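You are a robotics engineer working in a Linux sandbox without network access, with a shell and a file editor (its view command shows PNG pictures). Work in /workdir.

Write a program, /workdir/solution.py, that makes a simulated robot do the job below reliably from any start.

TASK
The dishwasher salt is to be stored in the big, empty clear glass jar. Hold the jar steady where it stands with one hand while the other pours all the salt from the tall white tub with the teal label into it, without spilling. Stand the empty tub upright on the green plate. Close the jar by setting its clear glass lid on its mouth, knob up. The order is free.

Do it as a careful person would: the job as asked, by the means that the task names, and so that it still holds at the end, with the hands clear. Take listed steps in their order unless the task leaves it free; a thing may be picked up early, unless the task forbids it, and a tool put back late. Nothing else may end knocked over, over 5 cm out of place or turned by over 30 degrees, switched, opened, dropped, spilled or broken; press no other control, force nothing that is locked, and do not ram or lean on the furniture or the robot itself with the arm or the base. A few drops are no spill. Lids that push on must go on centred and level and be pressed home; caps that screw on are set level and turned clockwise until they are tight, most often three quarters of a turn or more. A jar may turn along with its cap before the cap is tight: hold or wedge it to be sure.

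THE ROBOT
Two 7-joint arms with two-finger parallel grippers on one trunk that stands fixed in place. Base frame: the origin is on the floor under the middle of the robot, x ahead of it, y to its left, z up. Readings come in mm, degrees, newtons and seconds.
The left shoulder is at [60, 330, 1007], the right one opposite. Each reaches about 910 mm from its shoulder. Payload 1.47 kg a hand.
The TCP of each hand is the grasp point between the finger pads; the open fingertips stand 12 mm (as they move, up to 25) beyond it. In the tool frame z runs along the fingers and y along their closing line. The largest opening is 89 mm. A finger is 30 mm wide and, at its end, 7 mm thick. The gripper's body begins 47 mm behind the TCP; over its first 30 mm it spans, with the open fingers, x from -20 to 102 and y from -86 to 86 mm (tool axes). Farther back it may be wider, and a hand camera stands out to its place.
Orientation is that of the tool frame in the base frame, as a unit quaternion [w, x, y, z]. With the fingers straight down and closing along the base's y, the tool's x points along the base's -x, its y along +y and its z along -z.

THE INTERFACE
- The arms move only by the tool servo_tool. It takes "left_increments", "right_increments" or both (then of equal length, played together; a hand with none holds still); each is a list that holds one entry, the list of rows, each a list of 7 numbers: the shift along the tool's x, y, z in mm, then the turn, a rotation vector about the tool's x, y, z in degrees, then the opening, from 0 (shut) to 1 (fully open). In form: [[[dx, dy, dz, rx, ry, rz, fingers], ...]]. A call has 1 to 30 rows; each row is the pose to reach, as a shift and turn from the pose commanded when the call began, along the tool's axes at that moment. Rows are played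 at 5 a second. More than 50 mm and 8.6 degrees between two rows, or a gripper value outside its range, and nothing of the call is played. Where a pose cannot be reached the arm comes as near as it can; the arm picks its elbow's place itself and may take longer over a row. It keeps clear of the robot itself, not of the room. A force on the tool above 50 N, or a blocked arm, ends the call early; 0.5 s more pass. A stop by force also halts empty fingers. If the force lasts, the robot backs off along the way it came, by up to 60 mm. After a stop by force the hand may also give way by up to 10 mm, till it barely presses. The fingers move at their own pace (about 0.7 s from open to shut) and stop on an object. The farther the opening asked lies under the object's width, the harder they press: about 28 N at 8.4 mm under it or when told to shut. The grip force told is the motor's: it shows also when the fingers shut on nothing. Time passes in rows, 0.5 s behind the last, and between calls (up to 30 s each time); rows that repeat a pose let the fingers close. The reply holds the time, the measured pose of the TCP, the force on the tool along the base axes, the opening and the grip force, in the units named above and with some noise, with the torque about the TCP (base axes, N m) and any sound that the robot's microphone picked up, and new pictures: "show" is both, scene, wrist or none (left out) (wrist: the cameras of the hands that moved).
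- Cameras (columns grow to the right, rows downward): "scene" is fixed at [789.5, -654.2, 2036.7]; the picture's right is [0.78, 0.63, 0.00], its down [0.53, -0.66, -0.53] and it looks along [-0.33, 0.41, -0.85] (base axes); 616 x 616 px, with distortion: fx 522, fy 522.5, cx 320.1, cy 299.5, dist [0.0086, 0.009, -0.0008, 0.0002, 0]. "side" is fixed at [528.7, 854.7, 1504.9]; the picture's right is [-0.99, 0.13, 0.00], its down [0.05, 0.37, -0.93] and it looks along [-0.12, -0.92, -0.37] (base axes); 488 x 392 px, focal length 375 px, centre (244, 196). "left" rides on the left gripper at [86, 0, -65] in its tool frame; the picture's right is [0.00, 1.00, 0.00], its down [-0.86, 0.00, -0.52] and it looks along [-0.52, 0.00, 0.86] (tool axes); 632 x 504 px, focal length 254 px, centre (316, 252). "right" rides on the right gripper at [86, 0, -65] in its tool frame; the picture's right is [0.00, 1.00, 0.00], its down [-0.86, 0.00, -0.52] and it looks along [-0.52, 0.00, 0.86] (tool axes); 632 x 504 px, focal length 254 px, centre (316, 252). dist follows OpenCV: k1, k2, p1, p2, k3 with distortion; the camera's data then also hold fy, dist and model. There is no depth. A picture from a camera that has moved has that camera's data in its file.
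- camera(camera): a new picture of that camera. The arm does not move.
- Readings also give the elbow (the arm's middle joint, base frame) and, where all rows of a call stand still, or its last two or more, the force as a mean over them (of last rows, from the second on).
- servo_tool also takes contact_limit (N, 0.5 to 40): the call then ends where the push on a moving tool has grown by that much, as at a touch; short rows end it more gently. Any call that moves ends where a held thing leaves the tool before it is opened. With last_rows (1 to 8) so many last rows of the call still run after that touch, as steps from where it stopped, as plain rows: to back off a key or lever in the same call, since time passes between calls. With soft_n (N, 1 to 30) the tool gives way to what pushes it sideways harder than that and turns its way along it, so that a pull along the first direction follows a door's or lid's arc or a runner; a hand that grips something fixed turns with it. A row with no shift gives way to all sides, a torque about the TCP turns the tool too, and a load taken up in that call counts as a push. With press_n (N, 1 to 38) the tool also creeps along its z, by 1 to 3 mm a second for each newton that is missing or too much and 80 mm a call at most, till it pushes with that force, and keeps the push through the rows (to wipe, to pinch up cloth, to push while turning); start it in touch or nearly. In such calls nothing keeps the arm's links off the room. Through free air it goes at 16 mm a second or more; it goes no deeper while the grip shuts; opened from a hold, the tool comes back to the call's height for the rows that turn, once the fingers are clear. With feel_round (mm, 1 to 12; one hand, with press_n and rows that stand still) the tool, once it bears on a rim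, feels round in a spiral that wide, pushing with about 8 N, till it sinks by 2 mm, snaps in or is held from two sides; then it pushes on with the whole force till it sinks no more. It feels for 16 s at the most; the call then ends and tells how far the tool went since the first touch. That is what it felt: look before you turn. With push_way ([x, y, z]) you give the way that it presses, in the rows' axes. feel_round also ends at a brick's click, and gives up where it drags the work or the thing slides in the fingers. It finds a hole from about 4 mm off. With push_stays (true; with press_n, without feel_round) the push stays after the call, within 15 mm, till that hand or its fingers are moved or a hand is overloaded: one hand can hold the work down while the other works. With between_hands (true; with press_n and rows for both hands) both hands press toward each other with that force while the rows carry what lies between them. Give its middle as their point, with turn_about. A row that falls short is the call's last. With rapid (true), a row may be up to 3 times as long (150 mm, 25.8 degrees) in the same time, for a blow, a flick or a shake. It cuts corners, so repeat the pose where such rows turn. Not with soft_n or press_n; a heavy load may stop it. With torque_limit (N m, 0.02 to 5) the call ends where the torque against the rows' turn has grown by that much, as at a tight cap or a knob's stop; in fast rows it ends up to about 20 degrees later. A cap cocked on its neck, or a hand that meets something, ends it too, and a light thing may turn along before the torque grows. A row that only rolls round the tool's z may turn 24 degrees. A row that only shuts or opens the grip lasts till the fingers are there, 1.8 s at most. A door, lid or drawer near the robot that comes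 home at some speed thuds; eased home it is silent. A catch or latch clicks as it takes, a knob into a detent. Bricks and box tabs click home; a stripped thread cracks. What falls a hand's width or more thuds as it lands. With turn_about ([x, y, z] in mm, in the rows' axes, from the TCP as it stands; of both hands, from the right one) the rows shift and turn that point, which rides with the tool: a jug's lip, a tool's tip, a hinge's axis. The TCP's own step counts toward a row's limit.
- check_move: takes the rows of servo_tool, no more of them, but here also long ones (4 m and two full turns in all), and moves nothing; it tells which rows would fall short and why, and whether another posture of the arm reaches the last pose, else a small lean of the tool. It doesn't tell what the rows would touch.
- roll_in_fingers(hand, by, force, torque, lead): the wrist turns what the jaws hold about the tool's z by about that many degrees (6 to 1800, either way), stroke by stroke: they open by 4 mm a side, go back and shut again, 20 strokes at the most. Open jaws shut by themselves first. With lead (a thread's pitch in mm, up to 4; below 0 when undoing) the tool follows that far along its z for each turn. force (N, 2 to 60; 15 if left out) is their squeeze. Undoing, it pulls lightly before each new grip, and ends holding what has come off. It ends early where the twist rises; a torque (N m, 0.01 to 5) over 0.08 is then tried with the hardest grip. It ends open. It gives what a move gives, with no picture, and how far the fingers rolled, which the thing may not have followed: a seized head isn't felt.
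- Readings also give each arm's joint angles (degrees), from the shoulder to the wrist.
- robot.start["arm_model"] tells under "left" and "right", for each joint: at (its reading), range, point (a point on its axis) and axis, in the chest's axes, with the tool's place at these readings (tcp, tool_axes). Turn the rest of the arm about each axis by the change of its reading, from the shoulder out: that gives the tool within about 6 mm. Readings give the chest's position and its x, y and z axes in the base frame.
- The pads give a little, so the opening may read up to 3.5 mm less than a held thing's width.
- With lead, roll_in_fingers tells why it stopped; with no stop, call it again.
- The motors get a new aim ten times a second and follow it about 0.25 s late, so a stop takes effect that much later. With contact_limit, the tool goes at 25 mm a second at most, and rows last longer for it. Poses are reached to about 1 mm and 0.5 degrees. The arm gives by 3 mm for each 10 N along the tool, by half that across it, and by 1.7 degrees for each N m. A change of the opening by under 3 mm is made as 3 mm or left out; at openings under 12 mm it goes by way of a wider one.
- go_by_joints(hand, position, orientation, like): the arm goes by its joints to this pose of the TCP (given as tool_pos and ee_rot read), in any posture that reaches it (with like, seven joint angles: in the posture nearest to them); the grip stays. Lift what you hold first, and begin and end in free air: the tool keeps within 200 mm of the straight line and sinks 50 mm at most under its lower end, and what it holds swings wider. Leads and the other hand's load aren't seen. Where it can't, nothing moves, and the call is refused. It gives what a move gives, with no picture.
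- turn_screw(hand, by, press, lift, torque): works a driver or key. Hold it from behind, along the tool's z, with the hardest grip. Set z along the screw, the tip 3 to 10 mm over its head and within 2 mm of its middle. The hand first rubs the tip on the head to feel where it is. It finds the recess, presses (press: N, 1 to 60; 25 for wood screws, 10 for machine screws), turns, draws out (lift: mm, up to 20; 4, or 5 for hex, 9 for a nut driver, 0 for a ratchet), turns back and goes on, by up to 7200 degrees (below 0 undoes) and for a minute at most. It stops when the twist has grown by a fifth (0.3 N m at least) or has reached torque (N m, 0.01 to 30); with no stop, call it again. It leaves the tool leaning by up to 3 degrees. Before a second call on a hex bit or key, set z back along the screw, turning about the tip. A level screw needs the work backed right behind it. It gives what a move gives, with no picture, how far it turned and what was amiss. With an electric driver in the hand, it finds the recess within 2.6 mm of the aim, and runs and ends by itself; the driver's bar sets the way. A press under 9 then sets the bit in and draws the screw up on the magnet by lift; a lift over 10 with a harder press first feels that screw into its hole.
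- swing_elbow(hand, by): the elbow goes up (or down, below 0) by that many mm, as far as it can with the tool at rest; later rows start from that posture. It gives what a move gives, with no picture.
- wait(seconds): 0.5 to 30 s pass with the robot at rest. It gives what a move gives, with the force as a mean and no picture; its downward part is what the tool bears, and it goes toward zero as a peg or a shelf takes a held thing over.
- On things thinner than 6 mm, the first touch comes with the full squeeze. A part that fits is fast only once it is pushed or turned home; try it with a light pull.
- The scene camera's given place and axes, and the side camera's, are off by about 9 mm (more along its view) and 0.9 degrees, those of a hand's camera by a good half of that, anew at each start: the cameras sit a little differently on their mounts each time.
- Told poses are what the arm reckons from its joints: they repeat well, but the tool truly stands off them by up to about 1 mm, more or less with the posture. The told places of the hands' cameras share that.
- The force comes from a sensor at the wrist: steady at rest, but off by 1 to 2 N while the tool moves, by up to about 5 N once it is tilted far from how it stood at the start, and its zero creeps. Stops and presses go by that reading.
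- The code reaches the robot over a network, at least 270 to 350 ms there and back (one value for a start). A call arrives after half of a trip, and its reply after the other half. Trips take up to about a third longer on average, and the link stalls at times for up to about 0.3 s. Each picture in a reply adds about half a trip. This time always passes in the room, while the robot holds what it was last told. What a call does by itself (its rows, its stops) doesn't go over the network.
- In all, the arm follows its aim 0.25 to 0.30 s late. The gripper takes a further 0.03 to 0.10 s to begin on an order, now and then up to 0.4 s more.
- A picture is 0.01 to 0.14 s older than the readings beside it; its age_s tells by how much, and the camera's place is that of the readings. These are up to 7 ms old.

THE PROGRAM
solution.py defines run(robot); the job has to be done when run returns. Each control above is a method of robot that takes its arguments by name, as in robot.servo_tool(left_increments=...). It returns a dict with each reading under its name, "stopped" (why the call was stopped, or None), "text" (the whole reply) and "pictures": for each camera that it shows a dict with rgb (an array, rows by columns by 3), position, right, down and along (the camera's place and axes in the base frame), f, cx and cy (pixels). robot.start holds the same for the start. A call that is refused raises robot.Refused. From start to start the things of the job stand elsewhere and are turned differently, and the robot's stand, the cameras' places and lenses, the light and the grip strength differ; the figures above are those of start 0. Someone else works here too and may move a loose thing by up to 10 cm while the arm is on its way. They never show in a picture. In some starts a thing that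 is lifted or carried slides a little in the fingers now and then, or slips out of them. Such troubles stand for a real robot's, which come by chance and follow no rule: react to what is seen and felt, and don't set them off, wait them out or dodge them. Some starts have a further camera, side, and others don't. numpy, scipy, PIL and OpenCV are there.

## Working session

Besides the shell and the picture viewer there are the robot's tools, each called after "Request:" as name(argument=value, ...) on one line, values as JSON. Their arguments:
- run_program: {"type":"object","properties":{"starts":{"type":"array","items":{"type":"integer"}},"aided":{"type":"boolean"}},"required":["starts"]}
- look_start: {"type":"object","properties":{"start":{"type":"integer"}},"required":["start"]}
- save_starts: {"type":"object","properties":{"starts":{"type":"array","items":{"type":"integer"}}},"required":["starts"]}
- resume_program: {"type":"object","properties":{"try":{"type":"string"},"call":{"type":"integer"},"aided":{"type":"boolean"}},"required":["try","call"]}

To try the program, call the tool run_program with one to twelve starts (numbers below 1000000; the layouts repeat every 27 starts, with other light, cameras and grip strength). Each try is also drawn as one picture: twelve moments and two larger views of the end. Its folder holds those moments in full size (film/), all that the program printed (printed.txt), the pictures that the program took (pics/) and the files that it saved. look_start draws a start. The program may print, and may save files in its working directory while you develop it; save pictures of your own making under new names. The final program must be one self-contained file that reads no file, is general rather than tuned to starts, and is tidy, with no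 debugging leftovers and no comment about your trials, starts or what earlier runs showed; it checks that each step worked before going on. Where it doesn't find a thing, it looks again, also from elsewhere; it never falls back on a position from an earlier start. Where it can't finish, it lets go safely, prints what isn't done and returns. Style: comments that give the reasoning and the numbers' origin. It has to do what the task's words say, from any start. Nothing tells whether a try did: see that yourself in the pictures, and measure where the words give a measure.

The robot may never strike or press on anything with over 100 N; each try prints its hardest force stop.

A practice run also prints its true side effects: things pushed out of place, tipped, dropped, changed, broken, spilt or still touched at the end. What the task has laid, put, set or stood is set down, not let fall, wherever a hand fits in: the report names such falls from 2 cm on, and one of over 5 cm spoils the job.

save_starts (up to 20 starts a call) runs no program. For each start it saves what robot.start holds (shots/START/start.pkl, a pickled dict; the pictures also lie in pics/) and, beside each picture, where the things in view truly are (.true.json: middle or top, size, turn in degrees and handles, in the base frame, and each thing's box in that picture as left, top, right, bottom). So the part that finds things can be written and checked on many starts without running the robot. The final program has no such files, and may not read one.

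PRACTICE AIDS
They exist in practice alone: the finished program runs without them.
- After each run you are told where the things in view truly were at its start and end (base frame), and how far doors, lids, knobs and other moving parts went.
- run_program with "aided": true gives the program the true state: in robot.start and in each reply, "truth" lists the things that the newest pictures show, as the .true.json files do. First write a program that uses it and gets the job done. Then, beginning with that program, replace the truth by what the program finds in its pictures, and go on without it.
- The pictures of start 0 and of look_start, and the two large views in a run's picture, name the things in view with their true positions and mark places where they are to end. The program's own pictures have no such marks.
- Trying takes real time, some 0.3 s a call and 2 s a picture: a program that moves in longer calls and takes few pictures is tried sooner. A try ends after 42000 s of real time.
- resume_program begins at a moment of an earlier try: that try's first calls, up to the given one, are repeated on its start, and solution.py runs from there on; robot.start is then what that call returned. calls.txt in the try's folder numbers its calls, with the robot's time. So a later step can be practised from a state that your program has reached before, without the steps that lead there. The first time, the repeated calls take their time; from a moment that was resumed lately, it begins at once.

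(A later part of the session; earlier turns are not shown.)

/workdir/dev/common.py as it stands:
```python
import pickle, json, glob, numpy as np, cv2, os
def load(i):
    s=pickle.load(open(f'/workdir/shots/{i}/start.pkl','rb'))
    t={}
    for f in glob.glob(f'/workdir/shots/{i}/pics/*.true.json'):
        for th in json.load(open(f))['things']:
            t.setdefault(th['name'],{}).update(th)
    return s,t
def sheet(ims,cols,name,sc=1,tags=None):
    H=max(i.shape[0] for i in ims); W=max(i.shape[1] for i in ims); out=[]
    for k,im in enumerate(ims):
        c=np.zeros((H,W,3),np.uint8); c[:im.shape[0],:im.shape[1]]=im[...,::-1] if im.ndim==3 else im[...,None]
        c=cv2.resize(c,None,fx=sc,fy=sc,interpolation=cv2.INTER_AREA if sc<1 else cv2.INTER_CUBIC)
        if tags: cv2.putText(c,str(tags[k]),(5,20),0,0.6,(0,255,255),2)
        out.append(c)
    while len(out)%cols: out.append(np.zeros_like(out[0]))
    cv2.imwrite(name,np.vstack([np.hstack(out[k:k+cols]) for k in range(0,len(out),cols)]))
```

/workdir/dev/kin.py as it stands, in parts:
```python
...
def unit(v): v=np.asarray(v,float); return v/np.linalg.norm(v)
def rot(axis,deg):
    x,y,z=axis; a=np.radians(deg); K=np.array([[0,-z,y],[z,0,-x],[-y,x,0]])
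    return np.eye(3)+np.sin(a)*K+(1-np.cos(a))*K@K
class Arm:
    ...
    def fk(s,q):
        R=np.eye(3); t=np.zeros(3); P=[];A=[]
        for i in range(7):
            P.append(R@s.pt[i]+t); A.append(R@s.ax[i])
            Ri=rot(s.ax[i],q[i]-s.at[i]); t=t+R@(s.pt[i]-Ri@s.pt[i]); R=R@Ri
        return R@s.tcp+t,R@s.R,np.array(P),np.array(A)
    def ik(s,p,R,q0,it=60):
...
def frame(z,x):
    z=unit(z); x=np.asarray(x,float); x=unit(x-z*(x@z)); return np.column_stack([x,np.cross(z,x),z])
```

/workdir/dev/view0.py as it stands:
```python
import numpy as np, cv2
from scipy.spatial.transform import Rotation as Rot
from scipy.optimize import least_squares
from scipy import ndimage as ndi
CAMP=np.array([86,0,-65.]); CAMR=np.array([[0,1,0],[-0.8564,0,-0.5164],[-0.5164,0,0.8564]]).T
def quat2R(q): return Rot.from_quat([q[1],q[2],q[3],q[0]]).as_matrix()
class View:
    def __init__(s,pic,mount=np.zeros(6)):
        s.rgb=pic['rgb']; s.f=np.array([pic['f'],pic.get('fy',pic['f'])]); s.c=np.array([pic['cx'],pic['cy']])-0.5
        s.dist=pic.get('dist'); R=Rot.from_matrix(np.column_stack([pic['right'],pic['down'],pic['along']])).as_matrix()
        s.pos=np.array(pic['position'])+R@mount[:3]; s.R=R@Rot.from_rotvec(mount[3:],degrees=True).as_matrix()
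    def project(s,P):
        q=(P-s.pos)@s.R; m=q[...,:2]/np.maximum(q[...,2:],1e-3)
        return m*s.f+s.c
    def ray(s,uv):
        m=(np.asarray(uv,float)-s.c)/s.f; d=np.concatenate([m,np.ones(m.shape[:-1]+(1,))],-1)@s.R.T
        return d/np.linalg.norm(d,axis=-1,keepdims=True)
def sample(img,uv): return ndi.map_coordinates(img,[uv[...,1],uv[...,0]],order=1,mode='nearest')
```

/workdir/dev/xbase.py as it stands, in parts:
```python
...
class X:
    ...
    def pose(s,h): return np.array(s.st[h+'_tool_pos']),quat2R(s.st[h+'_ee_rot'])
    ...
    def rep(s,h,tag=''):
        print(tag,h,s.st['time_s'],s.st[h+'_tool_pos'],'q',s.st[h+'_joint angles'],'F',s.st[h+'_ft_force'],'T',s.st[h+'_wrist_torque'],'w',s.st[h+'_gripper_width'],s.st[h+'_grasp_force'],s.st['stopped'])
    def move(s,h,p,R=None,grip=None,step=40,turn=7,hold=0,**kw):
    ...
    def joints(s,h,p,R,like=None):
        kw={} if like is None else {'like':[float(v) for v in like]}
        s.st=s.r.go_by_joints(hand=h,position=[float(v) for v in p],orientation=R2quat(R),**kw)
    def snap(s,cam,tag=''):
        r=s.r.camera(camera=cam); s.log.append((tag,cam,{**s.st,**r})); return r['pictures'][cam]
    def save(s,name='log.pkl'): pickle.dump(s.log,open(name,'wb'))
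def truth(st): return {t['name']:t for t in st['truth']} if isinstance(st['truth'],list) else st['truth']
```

View /workdir/v/a.png

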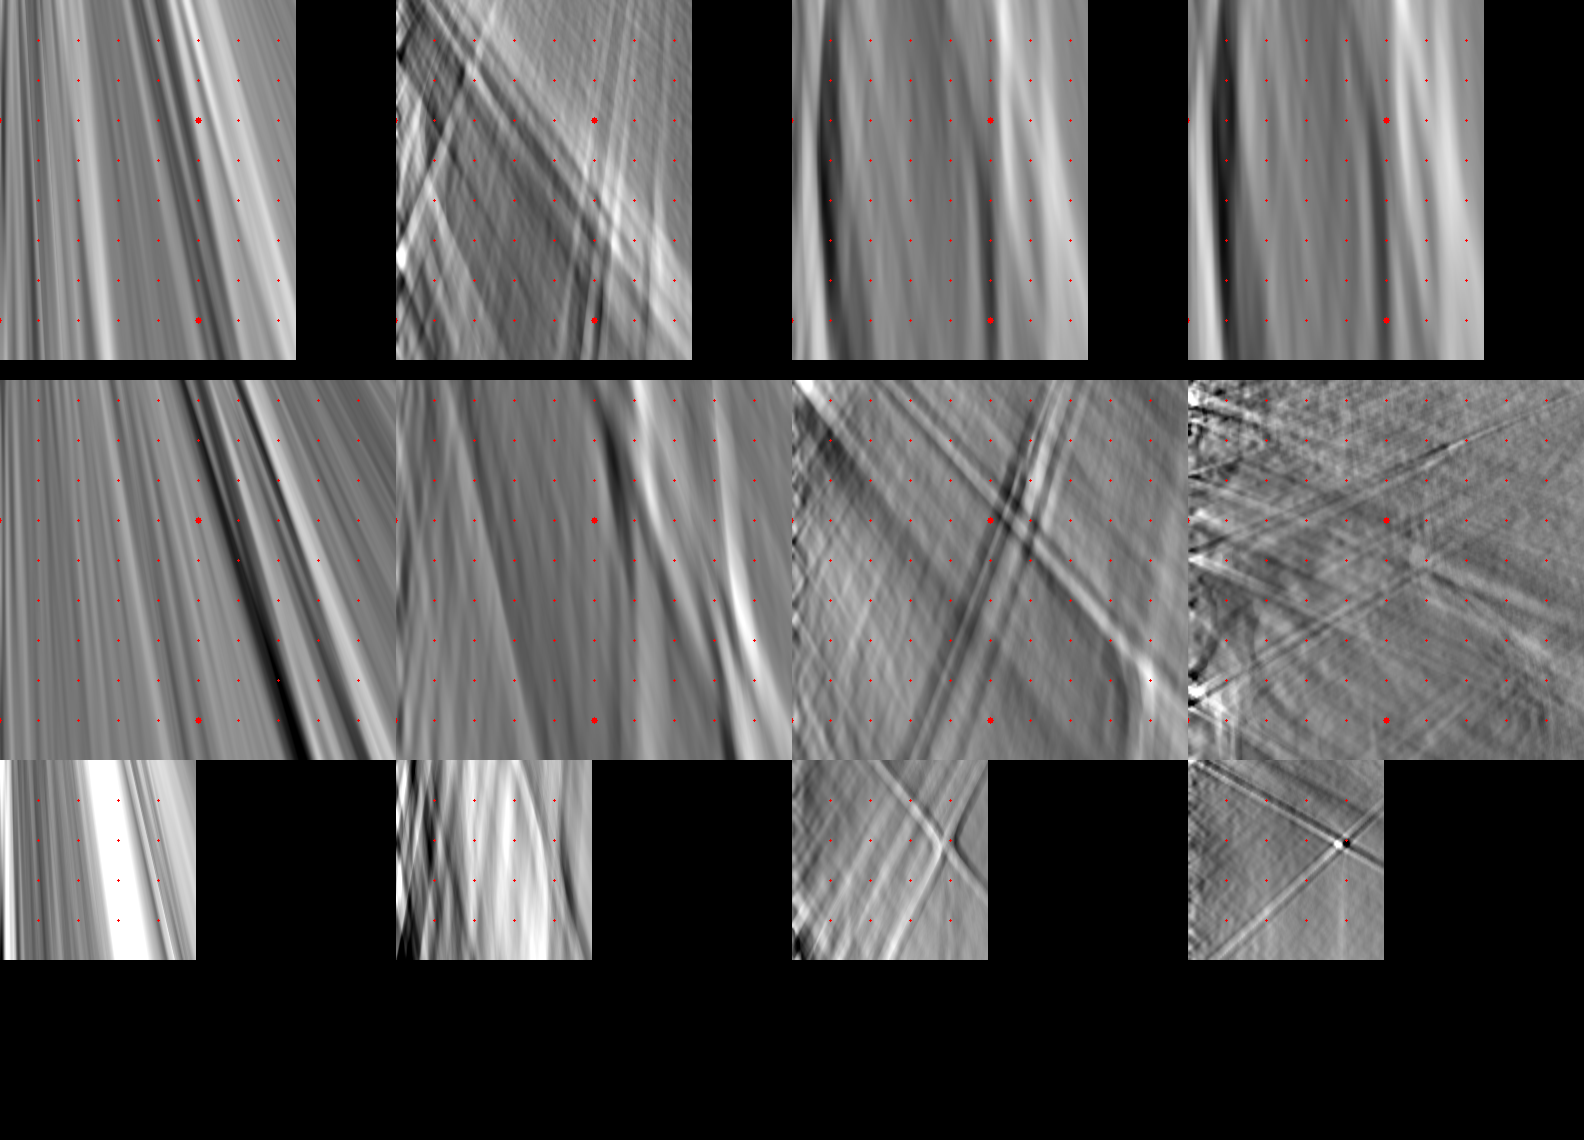

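View /workdir/v/b.png

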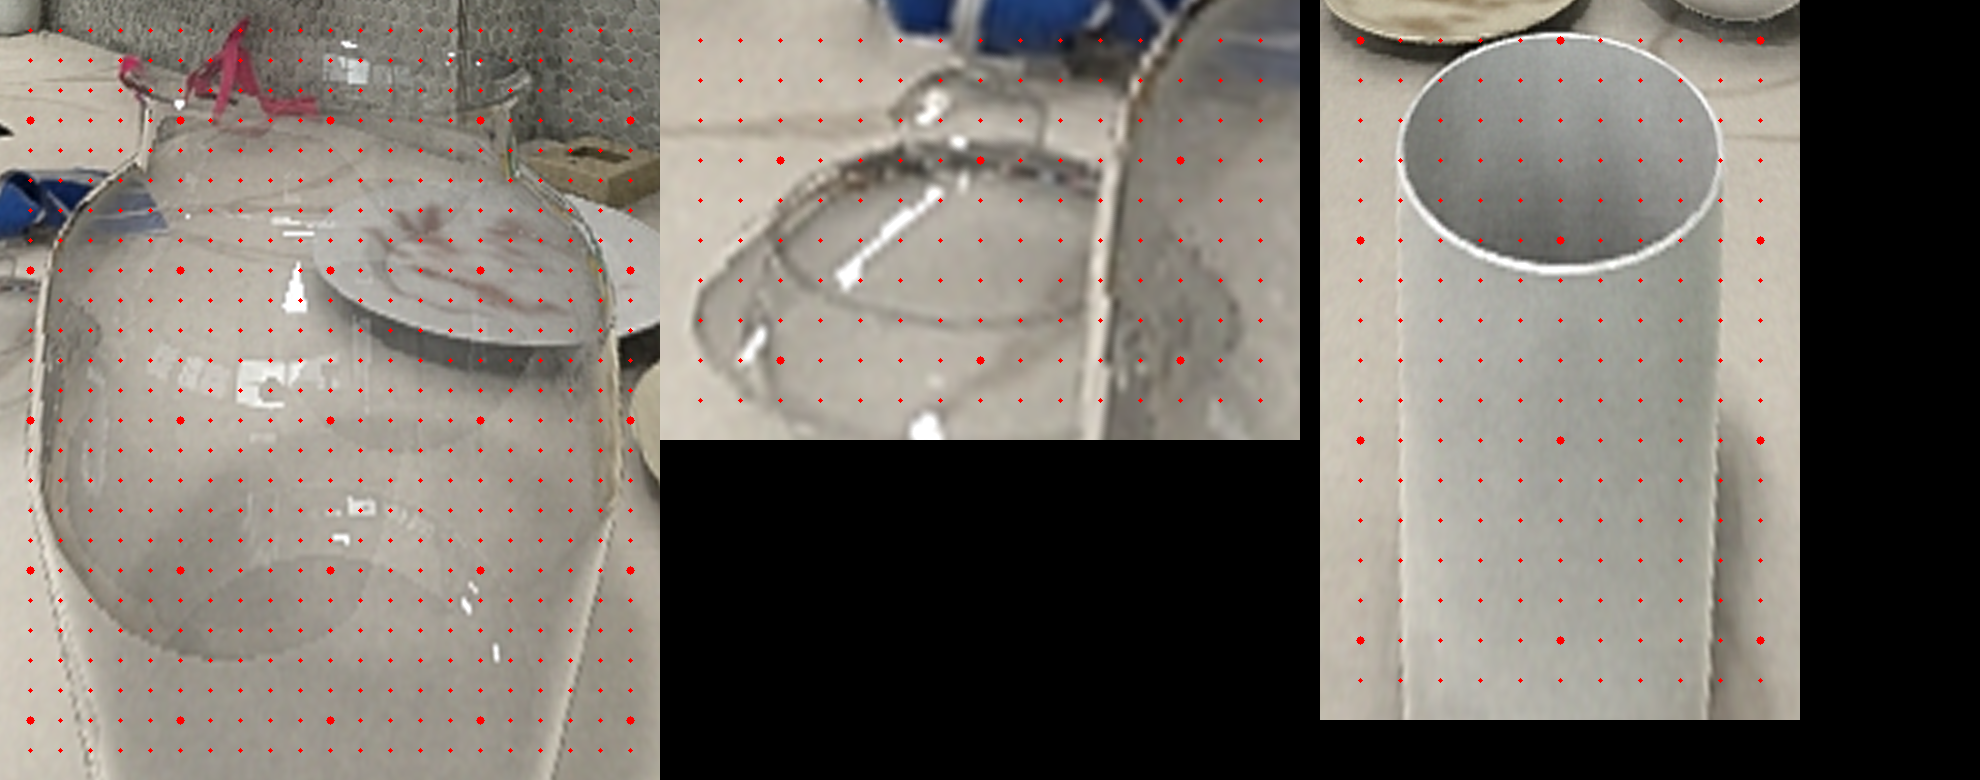

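```bash
cd /workdir; cat > dev/geo.py <<'E'
import sys; sys.path.insert(0,'/workdir/dev')
from common import *; from kin import *
from view0 import View, quat2R
UP=np.array([0,0,1.])
def hd(a): return np.array([np.cos(np.radians(a)),np.sin(np.radians(a)),0])
def chain(a,b,ra,rb=None,n=None):
    a=np.array(a,float);b=np.array(b,float);rb=ra if rb is None else rb
    n=n or int(np.linalg.norm(b-a)/(0.6*min(ra,rb)))+2
    return [[*(a+(b-a)*u),ra+(rb-ra)*u] for u in np.linspace(0,1,n)]
def gripper(w):
    tip=12+13*(1-(w/89)**2); S=[]
    for s in (1,-1):
        for x in (-11,0,11):
            S+=chain((x,s*(w/2+4),tip-4),(x,s*(w/2+5),tip-35),5)
        for x in (-8,8):
            S+=chain((x,s*(w/2+10),tip-44),(x,s*(w/2+32),tip-72),10)
            S+=chain((x,s*(w/2+32),tip-72),(x,s*45,-88),10)
    S+=chain((0,-30,-67),(0,30,-67),21)+chain((0,-22,-100),(0,22,-100),33)+chain((0,-15,-130),(0,15,-130),38)
    S+=chain((-45,0,-95),(-45,0,-115),19)+[[92,0,-76,22]]+chain((85,0,-90),(40,0,-135),7)
    S+=chain((0,0,-160),(0,0,-250),44)
    return np.array(S)
JAR=np.array([(68,0),(92,90),(93,120),(90,150),(80,168),(61,185),(60,208),(66,217),(66,220)],float)
JP=np.vstack([np.linspace(a,b,12) for a,b in zip(JAR,JAR[1:])])
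def place(S,p,R): return np.column_stack([S[:,:3]@R.T+p,S[:,3]])
def jar_gap(S):
    rz=np.column_stack([np.hypot(S[:,0],S[:,1]),S[:,2]])
    d=np.linalg.norm(rz[:,None]-JP,axis=2).min(1); inside=(rz[:,1]<220)&(rz[:,0]<np.interp(rz[:,1],JAR[:,1],JAR[:,0]))
    return (np.where(inside,-d,d)-S[:,3]).min()
def gap(A,B): return (np.linalg.norm(A[:,None,:3]-B[None,:,:3],axis=2)-A[:,None,3]-B[None,:,3]).min()
TUB=np.array([[(35+4*z/130)*np.cos(a),(35+4*z/130)*np.sin(a),z,1] for z in np.arange(0,131,10) for a in np.radians(np.arange(0,360,12))])
def pour_pose(al,h,gam,pd,th,back,up,short=5):
    e1=hd(pd); e2=hd(pd+90); head=hd(pd-90+gam); a=np.radians(al)
    R0=frame(head*np.cos(a)-UP*np.sin(a),UP); p0=UP*h-head*short
    Q=rot(e2,th); lip=e1*39+UP*130; t=-e1*back+UP*(220+up)-Q@lip
    return Q@p0+t,Q@R0,place(TUB,t,Q)
def hold_pose(rd,beta,pitch):
    e=hd(rd); b=np.radians(beta); z=-e*np.sin(b)-UP*np.cos(b); x=hd(rd-90); R=frame(z,x); R=R@rot([0,1,0],pitch)
    return e*59+UP*205-R[:,2]*(25-0),R
if __name__=='__main__':
    G=gripper(78)
    for al,h in ((20,70),(20,60),(15,70),(10,80),(0,65)):
        for gam in (0,15,30,45):
            out=[]
            for th in (45,60,75,90,105,120,135):
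                for up in range(0,150,2):
                    p,R,T=pour_pose(al,h,gam,90,th,22,up)
                    if min(jar_gap(place(G,p,R)),jar_gap(T))>10: break
                out.append(up)
            print(al,h,gam,out)
    # overlay on a scene picture
    s,t=load(1); ims=[]
    for i,h,cam in ((1,'left','scene'),(3,'right','scene'),(0,'left','side')):
        s,t=load(i); v=View(s['pictures'][cam]); S=place(gripper(89),np.array(s[h+'_tool_pos']),quat2R(s[h+'_ee_rot']))
        im=cv2.resize(v.rgb,None,fx=2,fy=2,interpolation=cv2.INTER_CUBIC); uv=v.project(S[:,:3])*2+.5; rr=S[:,3]*v.f[0]*2/((S[:,:3]-v.pos)@v.R[:,2])
        m=np.zeros(im.shape[:2],np.uint8)
        for u,r in zip(uv,rr): cv2.circle(m,(int(u[0]),int(u[1])),int(r+.5),1,-1)
        cv2.drawContours(im,cv2.findContours(m,cv2.RETR_LIST,cv2.CHAIN_APPROX_NONE)[0],-1,(255,0,0),1)
        c=uv.mean(0).astype(int); ims.append(im[max(0,c[1]-380):c[1]+170,max(0,c[0]-200):c[0]+200])
    sheet(ims,3,'/workdir/v/a.png')
E
python3 dev/geo.py
```

```text
20 70 0 [78, 70, 60, 48, 32, 26, 42]
20 70 15 [68, 48, 34, 20, 10, 16, 34]
20 70 30 [62, 44, 30, 14, 2, 6, 26]
20 70 45 [58, 38, 22, 10, 0, 0, 20]
20 60 0 [84, 70, 58, 38, 14, 20, 34]
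20 60 15 [70, 50, 26, 10, 0, 10, 26]
20 60 30 [66, 46, 22, 10, 0, 0, 20]
20 60 45 [58, 36, 22, 10, 0, 0, 12]
15 70 0 [80, 68, 58, 44, 26, 24, 40]
15 70 15 [68, 48, 34, 18, 6, 10, 30]
15 70 30 [64, 44, 30, 16, 2, 0, 18]
15 70 45 [58, 38, 22, 10, 0, 0, 10]
10 80 0 [76, 68, 58, 46, 32, 24, 42]
10 80 15 [62, 48, 32, 20, 12, 8, 26]
10 80 30 [60, 42, 28, 18, 8, 0, 14]
10 80 45 [58, 36, 24, 12, 2, 0, 2]
0 65 0 [90, 68, 40, 16, 2, 8, 18]
0 65 15 [70, 48, 32, 16, 2, 0, 2]
0 65 30 [66, 44, 28, 12, 0, 0, 0]
0 65 45 [58, 36, 22, 10, 0, 0, 0]
```

View /workdir/v/a.png

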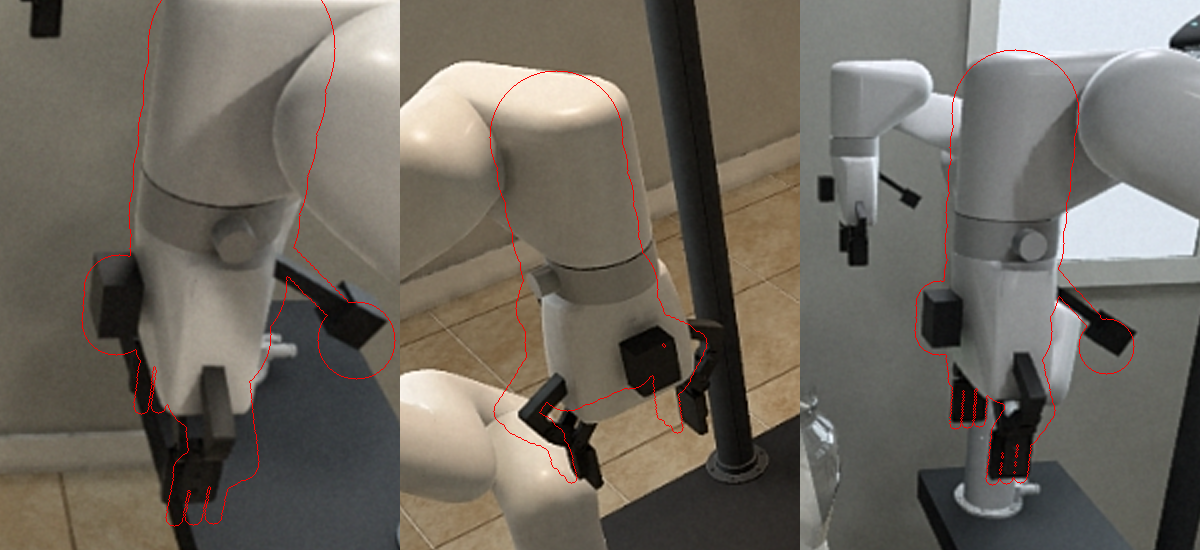

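```bash
cd /workdir; cat > dev/geo2.py <<'E'
from geo import *
np.set_printoptions(precision=0,suppress=True,linewidth=200)
s,t=load(0); A={h:Arm(s,h) for h in('left','right')}
def armS(a,q):
    p,R,P,Ax=a.fk(q); f=P[4]-Ax[4]*np.sign(Ax[4]@(P[4]-P[3]))*290
    return np.array(chain(P[1],P[2],55)+chain(P[3],f,52)+chain(f,P[4],46)+chain(P[5],p-R[:,2]*247,48))
def nat(a,p,R,q0):
    q=np.array(q0,float)
    for k in range(12):
        q,ok=a.ik(p,R,q); 
        if k<11: q=q+0.3*(np.array(q0)-q)*[0,0,1,0,1,0,0]
    return q,ok
if __name__=='__main__':
  al,h=20,63
  for gam in (15,25):
   for pd in (100,115,130):
    for rd,beta,pitch in ((70,35,25),(85,35,25),(85,42,25)):
        pl,Rl=hold_pose(rd,beta,pitch); GL=place(gripper(8),pl,Rl); worst=[]; 
        poses=[pour_pose(al,h,gam,pd,th,22,np.interp(th,[0,45,75,95,120,135],[100,72,36,18,18,30])) for th in range(0,136,15)]
        g1=min(gap(GL,place(gripper(78),p,R)) for p,R,T in poses); g2=min(gap(GL,T) for p,R,T in poses)
        res=[]
        for jar in ((480,0),(480,170),(680,0),(680,120)):
            c=np.array([*jar,914.]); ql,okl=nat(A['left'],pl+c,Rl,[20,0,0,90,0,60,0]); SL=np.vstack([armS(A['left'],ql),GL+[*c,0]])
            q,ok=nat(A['right'],poses[0][0]+c,poses[0][1],[30,0,0,130,0,-20,0]); g=1e3; Q=[]
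            for p,R,T in poses:
                q,o=A['right'].ik(p+c,R,q); ok&=o; Q.append(q); g=min(g,gap(np.vstack([armS(A['right'],q),place(gripper(78),p+c,R)]),SL))
            res.append(f"{int(okl)}{int(ok)} L4={ql[3]:.0f} g={g:.0f} q7={Q[-1][6]:.0f} q5={Q[-1][4]:.0f}")
        print(gam,pd,rd,beta,'jar %.0f hands %.0f tub %.0f'%(jar_gap(GL[GL[:,3]>6]),g1,g2),' | '.join(res))
E
cd dev; python3 geo2.py
```

```text
15 100 70 35 jar 14 hands 24 tub 34 11 L4=119 g=24 q7=-35 q5=-56 | 10 L4=118 g=24 q7=-174 q5=90 | 11 L4=70 g=24 q7=-22 q5=-105 | 11 L4=72 g=24 q7=-40 q5=-50
15 100 85 35 jar 14 hands 8 tub 35 11 L4=129 g=8 q7=-35 q5=-56 | 10 L4=130 g=8 q7=-174 q5=90 | 11 L4=87 g=8 q7=-22 q5=-105 | 11 L4=90 g=8 q7=-40 q5=-50
15 100 85 42 jar 14 hands 14 tub 44 11 L4=132 g=14 q7=-35 q5=-56 | 10 L4=131 g=14 q7=-174 q5=90 | 11 L4=90 g=14 q7=-22 q5=-105 | 11 L4=92 g=14 q7=-40 q5=-50
15 115 70 35 jar 14 hands 40 tub 32 11 L4=119 g=40 q7=-22 q5=-67 | 10 L4=118 g=40 q7=-174 q5=90 | 11 L4=70 g=40 q7=94 q5=-174 | 11 L4=72 g=40 q7=-20 q5=-100
15 115 85 35 jar 14 hands 24 tub 34 11 L4=129 g=24 q7=-22 q5=-67 | 10 L4=130 g=24 q7=-174 q5=90 | 11 L4=87 g=24 q7=94 q5=-174 | 11 L4=90 g=24 q7=-20 q5=-100
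15 115 85 42 jar 14 hands 30 tub 43 11 L4=132 g=30 q7=-22 q5=-67 | 10 L4=131 g=30 q7=-174 q5=90 | 11 L4=90 g=30 q7=94 q5=-174 | 11 L4=92 g=30 q7=-20 q5=-100
15 130 70 35 jar 14 hands 54 tub 28 11 L4=119 g=54 q7=52 q5=-158 | 11 L4=118 g=54 q7=97 q5=-174 | 10 L4=70 g=54 q7=147 q5=33 | 10 L4=72 g=54 q7=174 q5=-88
15 130 85 35 jar 14 hands 40 tub 31 11 L4=129 g=40 q7=52 q5=-158 | 11 L4=130 g=40 q7=97 q5=-174 | 10 L4=87 g=40 q7=147 q5=33 | 10 L4=90 g=40 q7=174 q5=-88
15 130 85 42 jar 14 hands 46 tub 40 11 L4=132 g=46 q7=52 q5=-158 | 11 L4=131 g=46 q7=97 q5=-174 | 10 L4=90 g=46 q7=147 q5=33 | 10 L4=92 g=46 q7=174 q5=-88
25 100 70 35 jar 14 hands 18 tub 34 11 L4=119 g=18 q7=-36 q5=-72 | 10 L4=118 g=18 q7=-174 q5=90 | 10 L4=70 g=18 q7=82 q5=-90 | 11 L4=72 g=18 q7=-46 q5=-75
25 100 85 35 jar 14 hands 2 tub 35 11 L4=129 g=2 q7=-36 q5=-72 | 10 L4=130 g=2 q7=-174 q5=90 | 10 L4=87 g=2 q7=82 q5=-90 | 11 L4=90 g=2 q7=-46 q5=-75
25 100 85 42 jar 14 hands 8 tub 44 11 L4=132 g=8 q7=-36 q5=-72 | 10 L4=131 g=8 q7=-174 q5=90 | 10 L4=90 g=8 q7=82 q5=-90 | 11 L4=92 g=8 q7=-46 q5=-75
25 115 70 35 jar 14 hands 34 tub 32 11 L4=119 g=34 q7=88 q5=-174 | 10 L4=118 g=34 q7=101 q5=-169 | 11 L4=70 g=34 q7=84 q5=-164 | 11 L4=72 g=34 q7=-39 q5=-94
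25 115 85 35 jar 14 hands 18 tub 34 11 L4=129 g=18 q7=88 q5=-174 | 10 L4=130 g=18 q7=101 q5=-169 | 11 L4=87 g=18 q7=84 q5=-164 | 11 L4=90 g=18 q7=-39 q5=-94
25 115 85 42 jar 14 hands 25 tub 43 11 L4=132 g=25 q7=88 q5=-174 | 10 L4=131 g=25 q7=101 q5=-169 | 11 L4=90 g=25 q7=84 q5=-164 | 11 L4=92 g=25 q7=-39 q5=-94
25 130 70 35 jar 14 hands 49 tub 28 11 L4=119 g=49 q7=76 q5=-174 | 11 L4=118 g=49 q7=93 q5=-174 | 10 L4=70 g=49 q7=174 q5=-106 | 10 L4=72 g=49 q7=66 q5=-91
25 130 85 35 jar 14 hands 34 tub 31 11 L4=129 g=34 q7=76 q5=-174 | 11 L4=130 g=34 q7=93 q5=-174 | 10 L4=87 g=34 q7=174 q5=-106 | 10 L4=90 g=34 q7=66 q5=-91
25 130 85 42 jar 14 hands 41 tub 40 11 L4=132 g=41 q7=76 q5=-174 | 11 L4=131 g=41 q7=93 q5=-174 | 10 L4=90 g=41 q7=174 q5=-106 | 10 L4=92 g=41 q7=66 q5=-91
```

```bash
cd /workdir/dev; cat > ikt.py <<'E'
from geo import *
np.set_printoptions(precision=0,suppress=True,linewidth=200)
L=pickle.load(open('/workdir/runs/004_start7/log.pkl','rb')); s,t=load(7)
for h in('left','right'):
    a=Arm(s,h); S=[l for l in L if l[1]==h]
    for l0,l1 in zip(S,S[1:]):
        p0,R0=np.array(l0[2][h+'_tool_pos']),quat2R(l0[2][h+'_ee_rot']); p1,R1=np.array(l1[2][h+'_tool_pos']),quat2R(l1[2][h+'_ee_rot'])
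        q=np.array(l0[2][h+'_joint angles']); w=Rot.from_matrix(R0.T@R1).as_rotvec()
        for u in np.linspace(0,1,20): q,ok=a.ik(p0+u*(p1-p0),R0@Rot.from_rotvec(w*u).as_matrix(),q)
        print(l1[0].ljust(14),q,np.array(l1[2][h+'_joint angles']), 'fk err',a.fk(l1[2][h+'_joint angles'])[0]-p1)
E
python3 ikt.py
```

```text
lid_top        [  1. -20.   6. 131.  -3.  39.   9.] [  1. -20.   6. 131.  -3.  39.   9.] fk err [ 0. -0. -1.]
lid_pre        [-17. -27.  23. 164.  -9. -15.  20.] [-17. -27.  23. 164. -10. -15.  20.] fk err [-0. -1.  1.]
lid_high2      [  6. -28.   2. 105.  -4.  64.   9.] [  6. -28.   3. 105.  -4.  64.   9.] fk err [ 0.  0. -0.]
jar_high       [17. -2. 19. 77. -7. 67.  5.] [17. -2. 19. 77. -7. 67.  5.] fk err [-0. -0.  1.]
jar_top        [15.  3. 17. 85. -2. 61.  3.] [15.  4. 17. 85. -2. 61.  3.] fk err [ 0. -0. -0.]
jar_obl        [ 19. -26.  13. 134.   9.  11.  -5.] [ 18. -26.  13. 134.   9.  11.  -6.] fk err [-0. -0. -0.]
tub_top        [  3. -23.   5. 126.  -3.  45.  10.] [  3. -23.   5. 126.  -3.  45.  10.] fk err [0. 0. 0.]
side_high      [ 24. -58. -23. 160.   5.   7. -25.] [ 24. -58. -22. 160.   5.   7. -25.] fk err [ 0. -0.  0.]
side_low       [ 36. -53. -42. 175.   3. -18. -36.] [ 36. -52. -42. 175.   2. -18. -36.] fk err [ 0. -0. -0.]
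side_near      [ 57. -39. -57. 168.   1. -30. -35.] [ 57. -39. -57. 168.   1. -30. -35.] fk err [-0. -0. -0.]
jar_side_rim   [ 85. -65. -71. 161. -19. -24. -43.] [ 86. -68. -68. 162.  -7. -23. -53.] fk err [-0. -0.  0.]
jar_side_rim2  [ 94. -75. -79. 163. -13. -31. -60.] [ 94. -76. -78. 163. -12. -31. -62.] fk err [-0. -0.  0.]
```

```bash
cd /workdir/dev; cat > geo3.py <<'E'
from geo2 import *
import time
def ik_sw(a,p,R,q0,sw,it=80):
    """sw: elbow turned about the shoulder-wrist line, from straight up toward the arm's own side"""
    q=np.array(q0,float); side=np.sign(a.pt[0][1])
    for _ in range(it):
        pp,RR,P,Ax=a.fk(q); d=unit(P[4]-P[0]); left=unit(np.cross(UP,d)); up=np.cross(d,left)
        el=P[3]-P[0]; cur=np.arctan2(side*el@left,el@up); n=side*left*np.cos(cur)-up*np.sin(cur); rad=np.hypot(el@left,el@up)
        e=np.r_[p-pp,Rot.from_matrix(R@RR.T).as_rotvec()*300,(np.radians(sw)-cur)*rad]
        if np.linalg.norm(e)<1: return q,True
        Je=np.cross(Ax,P[3]-P)@n; Je[3:]=0; Jw=np.cross(Ax,P[4]-P)@n; Jw[4:]=0
        J=np.vstack([np.cross(Ax,pp-P).T,Ax.T*300,Je-Jw*(el@d)/np.linalg.norm(P[4]-P[0])])
        dq=np.degrees(J.T@np.linalg.solve(J@J.T+400*np.eye(7),e)); dq*=min(1,20/np.abs(dq).max())
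        q=np.clip(q+dq,a.rng[:,0]+1,a.rng[:,1]-1)
    return q,False
def line(A_,B_,step=35,turn=7):
    (p0,R0),(p1,R1)=A_,B_; w=Rot.from_matrix(R0.T@R1).as_rotvec(); n=int(max(1,np.ceil(np.linalg.norm(p1-p0)/step),np.ceil(np.degrees(np.linalg.norm(w))/turn)))
    return [(p0+(p1-p0)*k/n,R0@Rot.from_rotvec(w*k/n).as_matrix()) for k in range(1,n+1)]
def sim(a,q,way):
    Q=[]; cur=a.fk(q)[:2]
    for w in way:
        for p,R in line(cur,w):
            q,ok=a.ik(p,R,q,20)
            if not ok: return None
            Q.append(q)
        cur=w
    return np.array(Q)
def side(hg,al=20): return frame(hd(hg)*np.cos(np.radians(al))-UP*np.sin(np.radians(al)),UP)
if __name__=='__main__':
  a=A['right']; al,h,gam,pd=20,63,20,115
  for i in range(27):
    s,t=load(i); jar,tub,plate=[np.array([*t[n]['centre'][:2],914.]) for n in('glass jar','softener salt tub','side plate')]
    b=np.degrees(np.arctan2(tub[1]+330,tub[0]-60)); bp=np.degrees(np.arctan2(plate[1]+330,plate[0]-60)); out=[]
    poses=[pour_pose(al,h,gam,pd,th,22,np.interp(th,[0,45,75,95,120,135],[100,72,36,18,18,30])) for th in range(0,136,15)]; pw=[(p+jar,R) for p,R,_ in poses]
    for off,sw in ((0,45),(0,60),(20,60),(35,60)):
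        hg=b+off; R=side(hg); g=tub+UP*h-hd(hg)*5; pre=g-hd(hg)*75+UP*30; hi=pre+UP*170
        q,ok=ik_sw(a,hi,R,[-60,50,70,120,-60,40,90],sw)
        Rp=side(bp+off); gp=plate+UP*(h+5)-hd(bp+off)*5; zt=pw[0][0][2]
        way=[(pre,R),(g,R),(np.r_[g[:2],zt],R)]+pw+pw[-2::-1]+[(np.r_[gp[:2],zt],Rp),(gp,Rp),(gp-hd(bp+off)*65+UP*30,Rp)]
        Q=sim(a,q,way) if ok else None
        if Q is None: out.append('   fail'+str(ok)+' '*16); continue
        mar=np.minimum(Q-a.rng[:,0],a.rng[:,1]-Q).min(0); low=min((lambda S:(S[:,2]-S[:,3]-914+np.maximum(0,380-S[:,0])).min())(armS(a,q)) for q in Q[::2])
        out.append(f'mar{mar.min():3.0f}@{mar.argmin()+1} jump{np.abs(np.diff(Q,axis=0)).max():3.0f} low{low:4.0f}')
    print(i,tub[:2],' | '.join(out))
E
time python3 geo3.py
```

```text
0 [ 558. -220.] mar 16@3 jump 12 low 185 | mar 18@4 jump 10 low 172 | mar  2@3 jump 25 low 105 |    failTrue                
1 [ 564. -127.]    failTrue                 | mar 10@4 jump  9 low 143 | mar 13@4 jump 17 low  71 | mar  1@3 jump 12 low  90
2 [ 604. -138.] mar 24@5 jump 16 low 128 | mar 22@4 jump  8 low 117 | mar 26@1 jump 18 low  40 | mar  1@3 jump 10 low  73
3 [572. -94.] mar 10@4 jump 22 low 143 | mar  7@4 jump  9 low 129 | mar  9@1 jump 19 low  54 | mar  8@3 jump 14 low  79
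4 [495. -69.] mar 15@4 jump 29 low 132 | mar 18@4 jump 10 low 169 | mar 16@4 jump 24 low 103 | mar 22@4 jump 24 low 100
5 [ 722. -126.] mar 26@5 jump  9 low 104 | mar 28@5 jump  7 low 104 | mar 36@5 jump 21 low  72 | mar 34@4 jump 11 low  61
6 [ 631. -106.] mar 25@5 jump 14 low 109 | mar 26@4 jump  8 low 109 | mar 29@4 jump 20 low  38 | mar 31@4 jump 13 low  69
7 [ 575. -268.] mar 18@4 jump 20 low 149 | mar 20@4 jump 11 low 167 | mar 19@4 jump 17 low  99 | mar 23@3 jump 11 low 110
8 [ 664. -109.] mar 25@5 jump 12 low 104 | mar 28@5 jump 11 low 104 | mar 38@5 jump 22 low  73 | mar 40@4 jump 12 low  65
9 [ 672. -136.] mar 26@5 jump 12 low 109 | mar 28@5 jump  8 low 109 | mar 38@5 jump 23 low  73 | mar 33@3 jump 10 low  67
10 [ 491. -203.]    failTrue                 | mar  7@4 jump 13 low 194 | mar  1@3 jump 14 low 161 |    failTrue                
11 [ 590. -134.] mar 24@5 jump 17 low  63 | mar 27@5 jump 13 low 104 | mar 29@4 jump 17 low  33 | mar 32@4 jump 16 low  76
12 [ 674. -156.] mar 25@5 jump 13 low 109 | mar 28@5 jump 11 low 109 | mar 36@5 jump 23 low  73 | mar 32@4 jump 11 low  67
13 [ 633. -158.] mar 12@4 jump 13 low 109 | mar  9@4 jump  8 low 109 | mar 13@4 jump 21 low  38 | mar  1@3 jump  9 low  71
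14 [ 621. -142.] mar 24@5 jump 16 low 117 | mar 25@4 jump  8 low 112 | mar 28@4 jump 19 low  38 | mar 27@4 jump 14 low  71
15 [ 696. -199.] mar 26@5 jump 13 low 109 | mar 28@5 jump 11 low 109 | mar 38@5 jump 22 low  73 | mar 38@4 jump 10 low  66
16 [ 535. -132.]    failTrue                 | mar 12@4 jump 10 low 170 | mar  1@3 jump 27 low  99 |    failTrue                
17 [ 457. -140.]    failTrue                 | mar  6@4 jump 14 low 236 |    failTrue                 |    failTrue                
18 [ 642. -132.] mar 12@4 jump 16 low 109 | mar 10@4 jump 12 low 109 | mar 13@4 jump 22 low  38 | mar 15@4 jump 13 low  69
19 [635. -90.] mar 16@4 jump 18 low 109 | mar 14@4 jump  9 low 109 | mar 26@4 jump 25 low  73 |    failTrue                
20 [ 765. -246.] mar 19@4 jump 10 low 109 | mar 18@4 jump  7 low 107 | mar 30@4 jump 20 low  71 | mar 10@3 jump  9 low  64
21 [ 467. -192.]    failTrue                 | mar  4@4 jump 15 low 220 |    failTrue                 | mar  1@3 jump 12 low 178
22 [536. -83.] mar  6@4 jump 20 low 155 | mar 13@4 jump  9 low 155 | mar 15@4 jump 24 low  80 | mar 14@3 jump 20 low  99
23 [616. -81.] mar 12@4 jump 14 low 113 | mar 10@4 jump  8 low 111 | mar 10@3 jump 27 low  38 |    failTrue                
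24 [701. -83.] mar 26@5 jump 12 low 109 | mar 28@5 jump 10 low 109 | mar 36@5 jump 21 low  72 | mar 35@4 jump 14 low  59
25 [ 539. -105.] mar 23@4 jump 26 low 173 | mar 21@4 jump  9 low 159 | mar 22@4 jump 21 low  85 | mar 23@4 jump 18 low 100
26 [672. -97.] mar 25@5 jump  9 low 109 | mar 28@5 jump  7 low 109 | mar 36@5 jump 22 low  73 | mar 34@4 jump 14 low  66
real	0m12.983s
user	0m12.782s
sys	0m0.169s
```

```bash
cd /workdir; python3 - <<'E'
g3=open('dev/geo3.py').read(); g=open('dev/geo.py').read()
part=g3[g3.index('def ik_sw'):g3.index("if __name__")]+g[g.index('def chain'):g.index("if __name__")]
open('dev/xgeo.py','w').write(part)
E
cat > dev/x2.py <<'E'
def path(x,h,poses,**kw):
    while poses:
        p0,R0=x.pose(h); part,poses=poses[:30],poses[30:]
        rows=[[*map(float,R0.T@(p-p0)),*map(float,Rot.from_matrix(R0.T@R).as_rotvec(degrees=True)),x.grip[h]] for p,R in part]
        x.st=x.r.servo_tool(**{h+'_increments':[rows]},**kw)
        if x.st['stopped']: print('STOP',x.st['stopped']); return
def wait(x,s=0.6): x.st=x.r.wait(seconds=s)
def run(robot):
    x=X(robot); T=truth(robot.start)
    jar,lid,tub,plate=[np.array([*T[n]['centre'][:2],914.]) for n in('glass jar','glass jar lid','softener salt tub','side plate')]
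    al,h,gam,pd=20,63,20,115
    a=x.arm['right']; b=np.degrees(np.arctan2(tub[1]+330,tub[0]-60)); bp=np.degrees(np.arctan2(plate[1]+330,plate[0]-60))
    R=side(b); g=tub+UP*h-hd(b)*5; pre=g-hd(b)*75+UP*30; hi=pre+UP*200
    q,ok=ik_sw(a,hi,R,[-60,50,70,120,-60,40,90],60); print(q.round(),ok)
    x.joints('right',hi,R,q); x.rep('right','hi'); x.snap('right','hi')
    x.move('right',pre,R); x.rep('right','pre'); x.snap('right','pre')
    x.move('right',g,R,step=5,contact_limit=3); x.rep('right','g'); x.snap('right','g')
    x.move('right',g,R,grip=0,hold=3); x.rep('right','closed'); print(x.st['text']); x.snap('right','closed')
    x.move('right',g+UP*30,R,step=10,hold=2); x.rep('right','lifted'); wait(x); x.rep('right','lifted'); x.snap('right','lifted')
    # left hand
    pl,Rl=hold_pose(70,35,25); pl=pl+jar; al_=x.arm['left']
    up=pl-Rl[:,2]*60+UP*40
    q,ok=ik_sw(al_,up+UP*40,Rl,[20,0,0,90,0,60,0],30); print(q.round(),ok)
    x.joints('left',up+UP*40,Rl,q); x.rep('left','up')
    x.move('left',pl-Rl[:,2]*45,Rl,grip=0.35); x.rep('left','pre'); x.snap('left','holdpre')
    x.move('left',pl,Rl,step=5,contact_limit=3); x.rep('left','in'); x.snap('left','holdin')
    x.move('left',pl,Rl,grip=0,hold=3); x.rep('left','pinch'); wait(x); x.rep('left','pinch'); x.snap('left','pinch'); print(x.st.get('truth'))
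    pp=lambda th:(lambda r:(r[0]+jar,r[1]))(pour_pose(al,h,gam,pd,th,22,np.interp(th,[0,30,45,60,75,95,120,135],[150,100,72,50,36,20,20,30])))
    zt=pp(0)[0][2]
    x.move('right',np.r_[g[:2],zt],R,step=25); x.move('right',*pp(0),step=25); x.rep('right','p0')
    path(x,'right',[pp(t) for t in np.arange(4,45,4)]); x.rep('right','p44'); x.snap('right','p44'); x.snap('scene','p44')
    for t0 in range(44,134,15):
        path(x,'right',[pp(t) for t in np.arange(t0+1.5,t0+15.1,1.5)]); x.rep('right',f'p{t0+15}'); x.rep('left'); x.snap('right',f'p{t0+15}')
        if t0 in (74,119): x.snap('left',f'p{t0+15}'); x.snap('scene',f'p{t0+15}')
    path(x,'right',[pp(t) for t in np.arange(130,-1,-5)]); x.rep('right','back'); x.snap('right','back')
    Rp=side(bp); gp=plate+UP*(h+3)-hd(bp)*5
    x.move('right',np.r_[gp[:2],zt],Rp,step=30); x.rep('right','overplate'); x.snap('right','overplate')
    x.move('left',pl,Rl,grip=0.35,hold=2); x.move('left',pl-Rl[:,2]*45,Rl,step=10); x.move('left',up+UP*40,Rl); x.snap('left','released')
    x.move('right',gp+UP*25,Rp,step=30); wait(x); x.rep('right','aboveplate')
    x.move('right',gp-UP*10,Rp,step=2,contact_limit=3); x.rep('right','down'); print(x.st['text']); x.snap('right','down')
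    p,_=x.pose('right'); x.move('right',p,Rp,grip=1,hold=2); x.move('right',p-hd(bp)*65+UP*30,Rp,step=10); x.rep('right','out'); x.move('right',p-hd(bp)*65+UP*230,Rp); x.snap('right','placed')
    # lid
    bl=np.degrees(np.arctan2(lid[1]-330,lid[0]-60)); bj=np.degrees(np.arctan2(jar[1]-330,jar[0]-60))
    R=side(bl,55); k=lid+UP*60-R[:,2]*8
    x.move('left',np.r_[k[:2],1230],R,grip=0.75); x.move('left',k+UP*70,R); x.rep('left','lidpre'); x.snap('left','lidpre')
    x.move('left',k,R,step=5,contact_limit=3); x.rep('left','lidg'); x.snap('left','lidg')
    x.move('left',k,R,grip=0,hold=3); x.rep('left','lidclosed'); x.snap('left','lidclosed')
    x.move('left',k+UP*30,R,step=10); wait(x); x.rep('left','lidlift'); x.snap('left','lidlift')
    Rj=side(bj,55); kj=jar+UP*(60+210)-Rj[:,2]*8
    x.move('left',np.r_[k[:2],kj[2]+50],R,step=25); x.move('left',kj+UP*50,Rj,step=25); x.rep('left','overjar'); x.snap('left','overjar')
    x.move('left',kj-UP*15,Rj,step=3,contact_limit=3); x.rep('left','liddown'); wait(x); x.rep('left','liddown'); x.snap('left','liddown')
    p,_=x.pose('left'); x.move('left',p,Rj,grip=.75,hold=2); x.move('left',p+UP*80,Rj,step=15); x.snap('left','done'); x.snap('scene','done')
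    x.save()
E
cat dev/kin.py dev/xbase.py dev/xgeo.py dev/x2.py > solution.py
```

```text
(no output)
```

Request:
run_program(starts=[6], aided=true)

```text
start 6: the program ran to its end; ended at 127 s after 76 calls; force stops 0; side effects: none; picture: runs/005_start6/film.png
truly, at the start (base frame, mm): glass jar middle [591.0, 82.0, 1024.0], turned 6.0 degrees; softener salt tub middle [631.0, -106.0, 979.0], turned 82.0 degrees; side plate middle [587.0, -462.0, 924.0], turned -109.0 degrees; glass jar lid middle [599.0, 293.0, 948.0], turned 110.0 degrees
truly, at the end (base frame, mm): glass jar middle [586.0, 82.0, 1024.0], turned 1.0 degrees; softener salt tub middle [588.0, -463.0, 985.0], turned 46.0 degrees; side plate middle [587.0, -462.0, 924.0], turned -109.0 degrees; glass jar lid middle [589.0, 82.0, 1158.0], turned 89.0 degrees; mug middle [805.0, -330.0, 961.0], turned -120.0 degrees
truly, parts that move: towel drawer slides from 0 (shut) to 420 (open) mm: 0 at the start, 0 to 0 on the way, 0 at the end; utensil drawer slides from 0 (shut) to 420 (open) mm: 0 at the start, 0 to 0 on the way, 0 at the end
0, 47.5, 86.2] F [0.0, -0.6, 0.0] T [0.05, -0.03, 0.05] w 75.6 25.3 stopped in row 13 (right hand): the force on the tool changed by as much as was asked; the commanded pose now lies on the row's line, as far along as the tool got
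time_s: 88.2
left_tool_pos: [592.8, 192.3, 1261.5]
left_ee_rot: [0.326, 0.928, -0.099, 0.151]
left_ft_force: [-0.5, 0.0, 0.1]
left_wrist_torque: [0.02, -0.04, 0.05]
left_gripper_width: 31.3
left_grasp_force: 0.0
left_joint angles: [112.7, -22.4, -92.3, 76.5, 11.8, 77.4, 2.8]
left_elbow: [151.9, 413.9, 1277.1]
right_tool_pos: [582.1, -460.8, 983.8]
right_ee_rot: [0.071, 0.813, -0.101, 0.569]
right_ft_force: [0.0, -0.6, 0.0]
right_wrist_torque: [0.05, -0.03, 0.05]
right_gripper_width: 75.6
right_grasp_force: 25.3
right_joint angles: [-110.2, 71.8, 97.4, 144.8, -146.0, 47.5, 86.2]
right_elbow: [14.1, -606.9, 1104.9]
right joints allow a turn about the tool's z of: [120.0, -340.0]
chest position: [-0.1, -0.1, 1007.0]
chest axes: [[1.0, 0.0, 0.0], [0.0, 1.0, 0.0], [0.0, 0.0, 1.0]]
stopped in row 13 (right hand): the force on the tool changed by as much as was asked; the commanded pose now lies on the row's line, as far along as the tool got
out right 92.7 [518.4, -445.0, 1013.5] q [-125.0, 72.9, 108.1, 156.1, -137.0, 45.7, 82.2] F [0.3, -0.2, -0.2] T [0.04, -0.02, -0.01] w 88.8 0.2 None
lidpre left 99.3 [594.3, 294.0, 1050.8] q [58.0, -18.3, -51.2, 128.7, -29.6, 30.0, 21.6] F [-0.1, -0.1, 0.0] T [0.02, 0.0, 0.02] w 65.9 0.0 None
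lidg left 103.9 [595.2, 293.2, 980.7] q [62.6, -10.9, -59.6, 135.2, -26.0, 16.9, 19.2] F [0.3, 0.2, 0.3] T [-0.02, 0.06, 0.0] w 66.4 0.0 None
lidclosed left 106.1 [595.1, 291.9, 983.0] q [61.8, -11.1, -58.9, 135.6, -27.2, 16.0, 20.1] F [0.0, -0.5, 2.9] T [0.17, -0.18, -0.03] w 37.5 27.4 None
lidlift left 109.4 [593.7, 294.4, 1008.3] q [59.8, -14.7, -55.6, 132.9, -28.2, 22.7, 20.6] F [0.0, 0.1, -1.9] T [0.0, 0.02, 0.0] w 37.5 26.7 None
overjar left 115.6 [586.8, 84.4, 1240.8] q [73.2, -3.9, -45.9, 89.4, -4.2, 58.0, 2.4] F [-0.1, 0.0, -2.2] T [0.01, 0.0, 0.0] w 37.5 26.9 None
liddown left 120.2 [586.6, 83.8, 1197.5] q [72.2, -6.0, -44.2, 98.1, -7.1, 51.4, 4.4] F [-0.2, 0.2, -2.0] T [0.0, 0.01, 0.0] w 37.5 27.5 stopped in row 17 (left hand): the force on the tool changed by as much as was asked; the commanded pose now lies on the row's line, as far along as the tool got
liddown left 121.6 [586.7, 83.8, 1198.0] q [72.2, -6.0, -44.2, 98.0, -7.0, 51.5, 4.3] F [-0.2, 0.2, -2.1] T [-0.02, -0.01, 0.0] w 37.5 26.7 None
```

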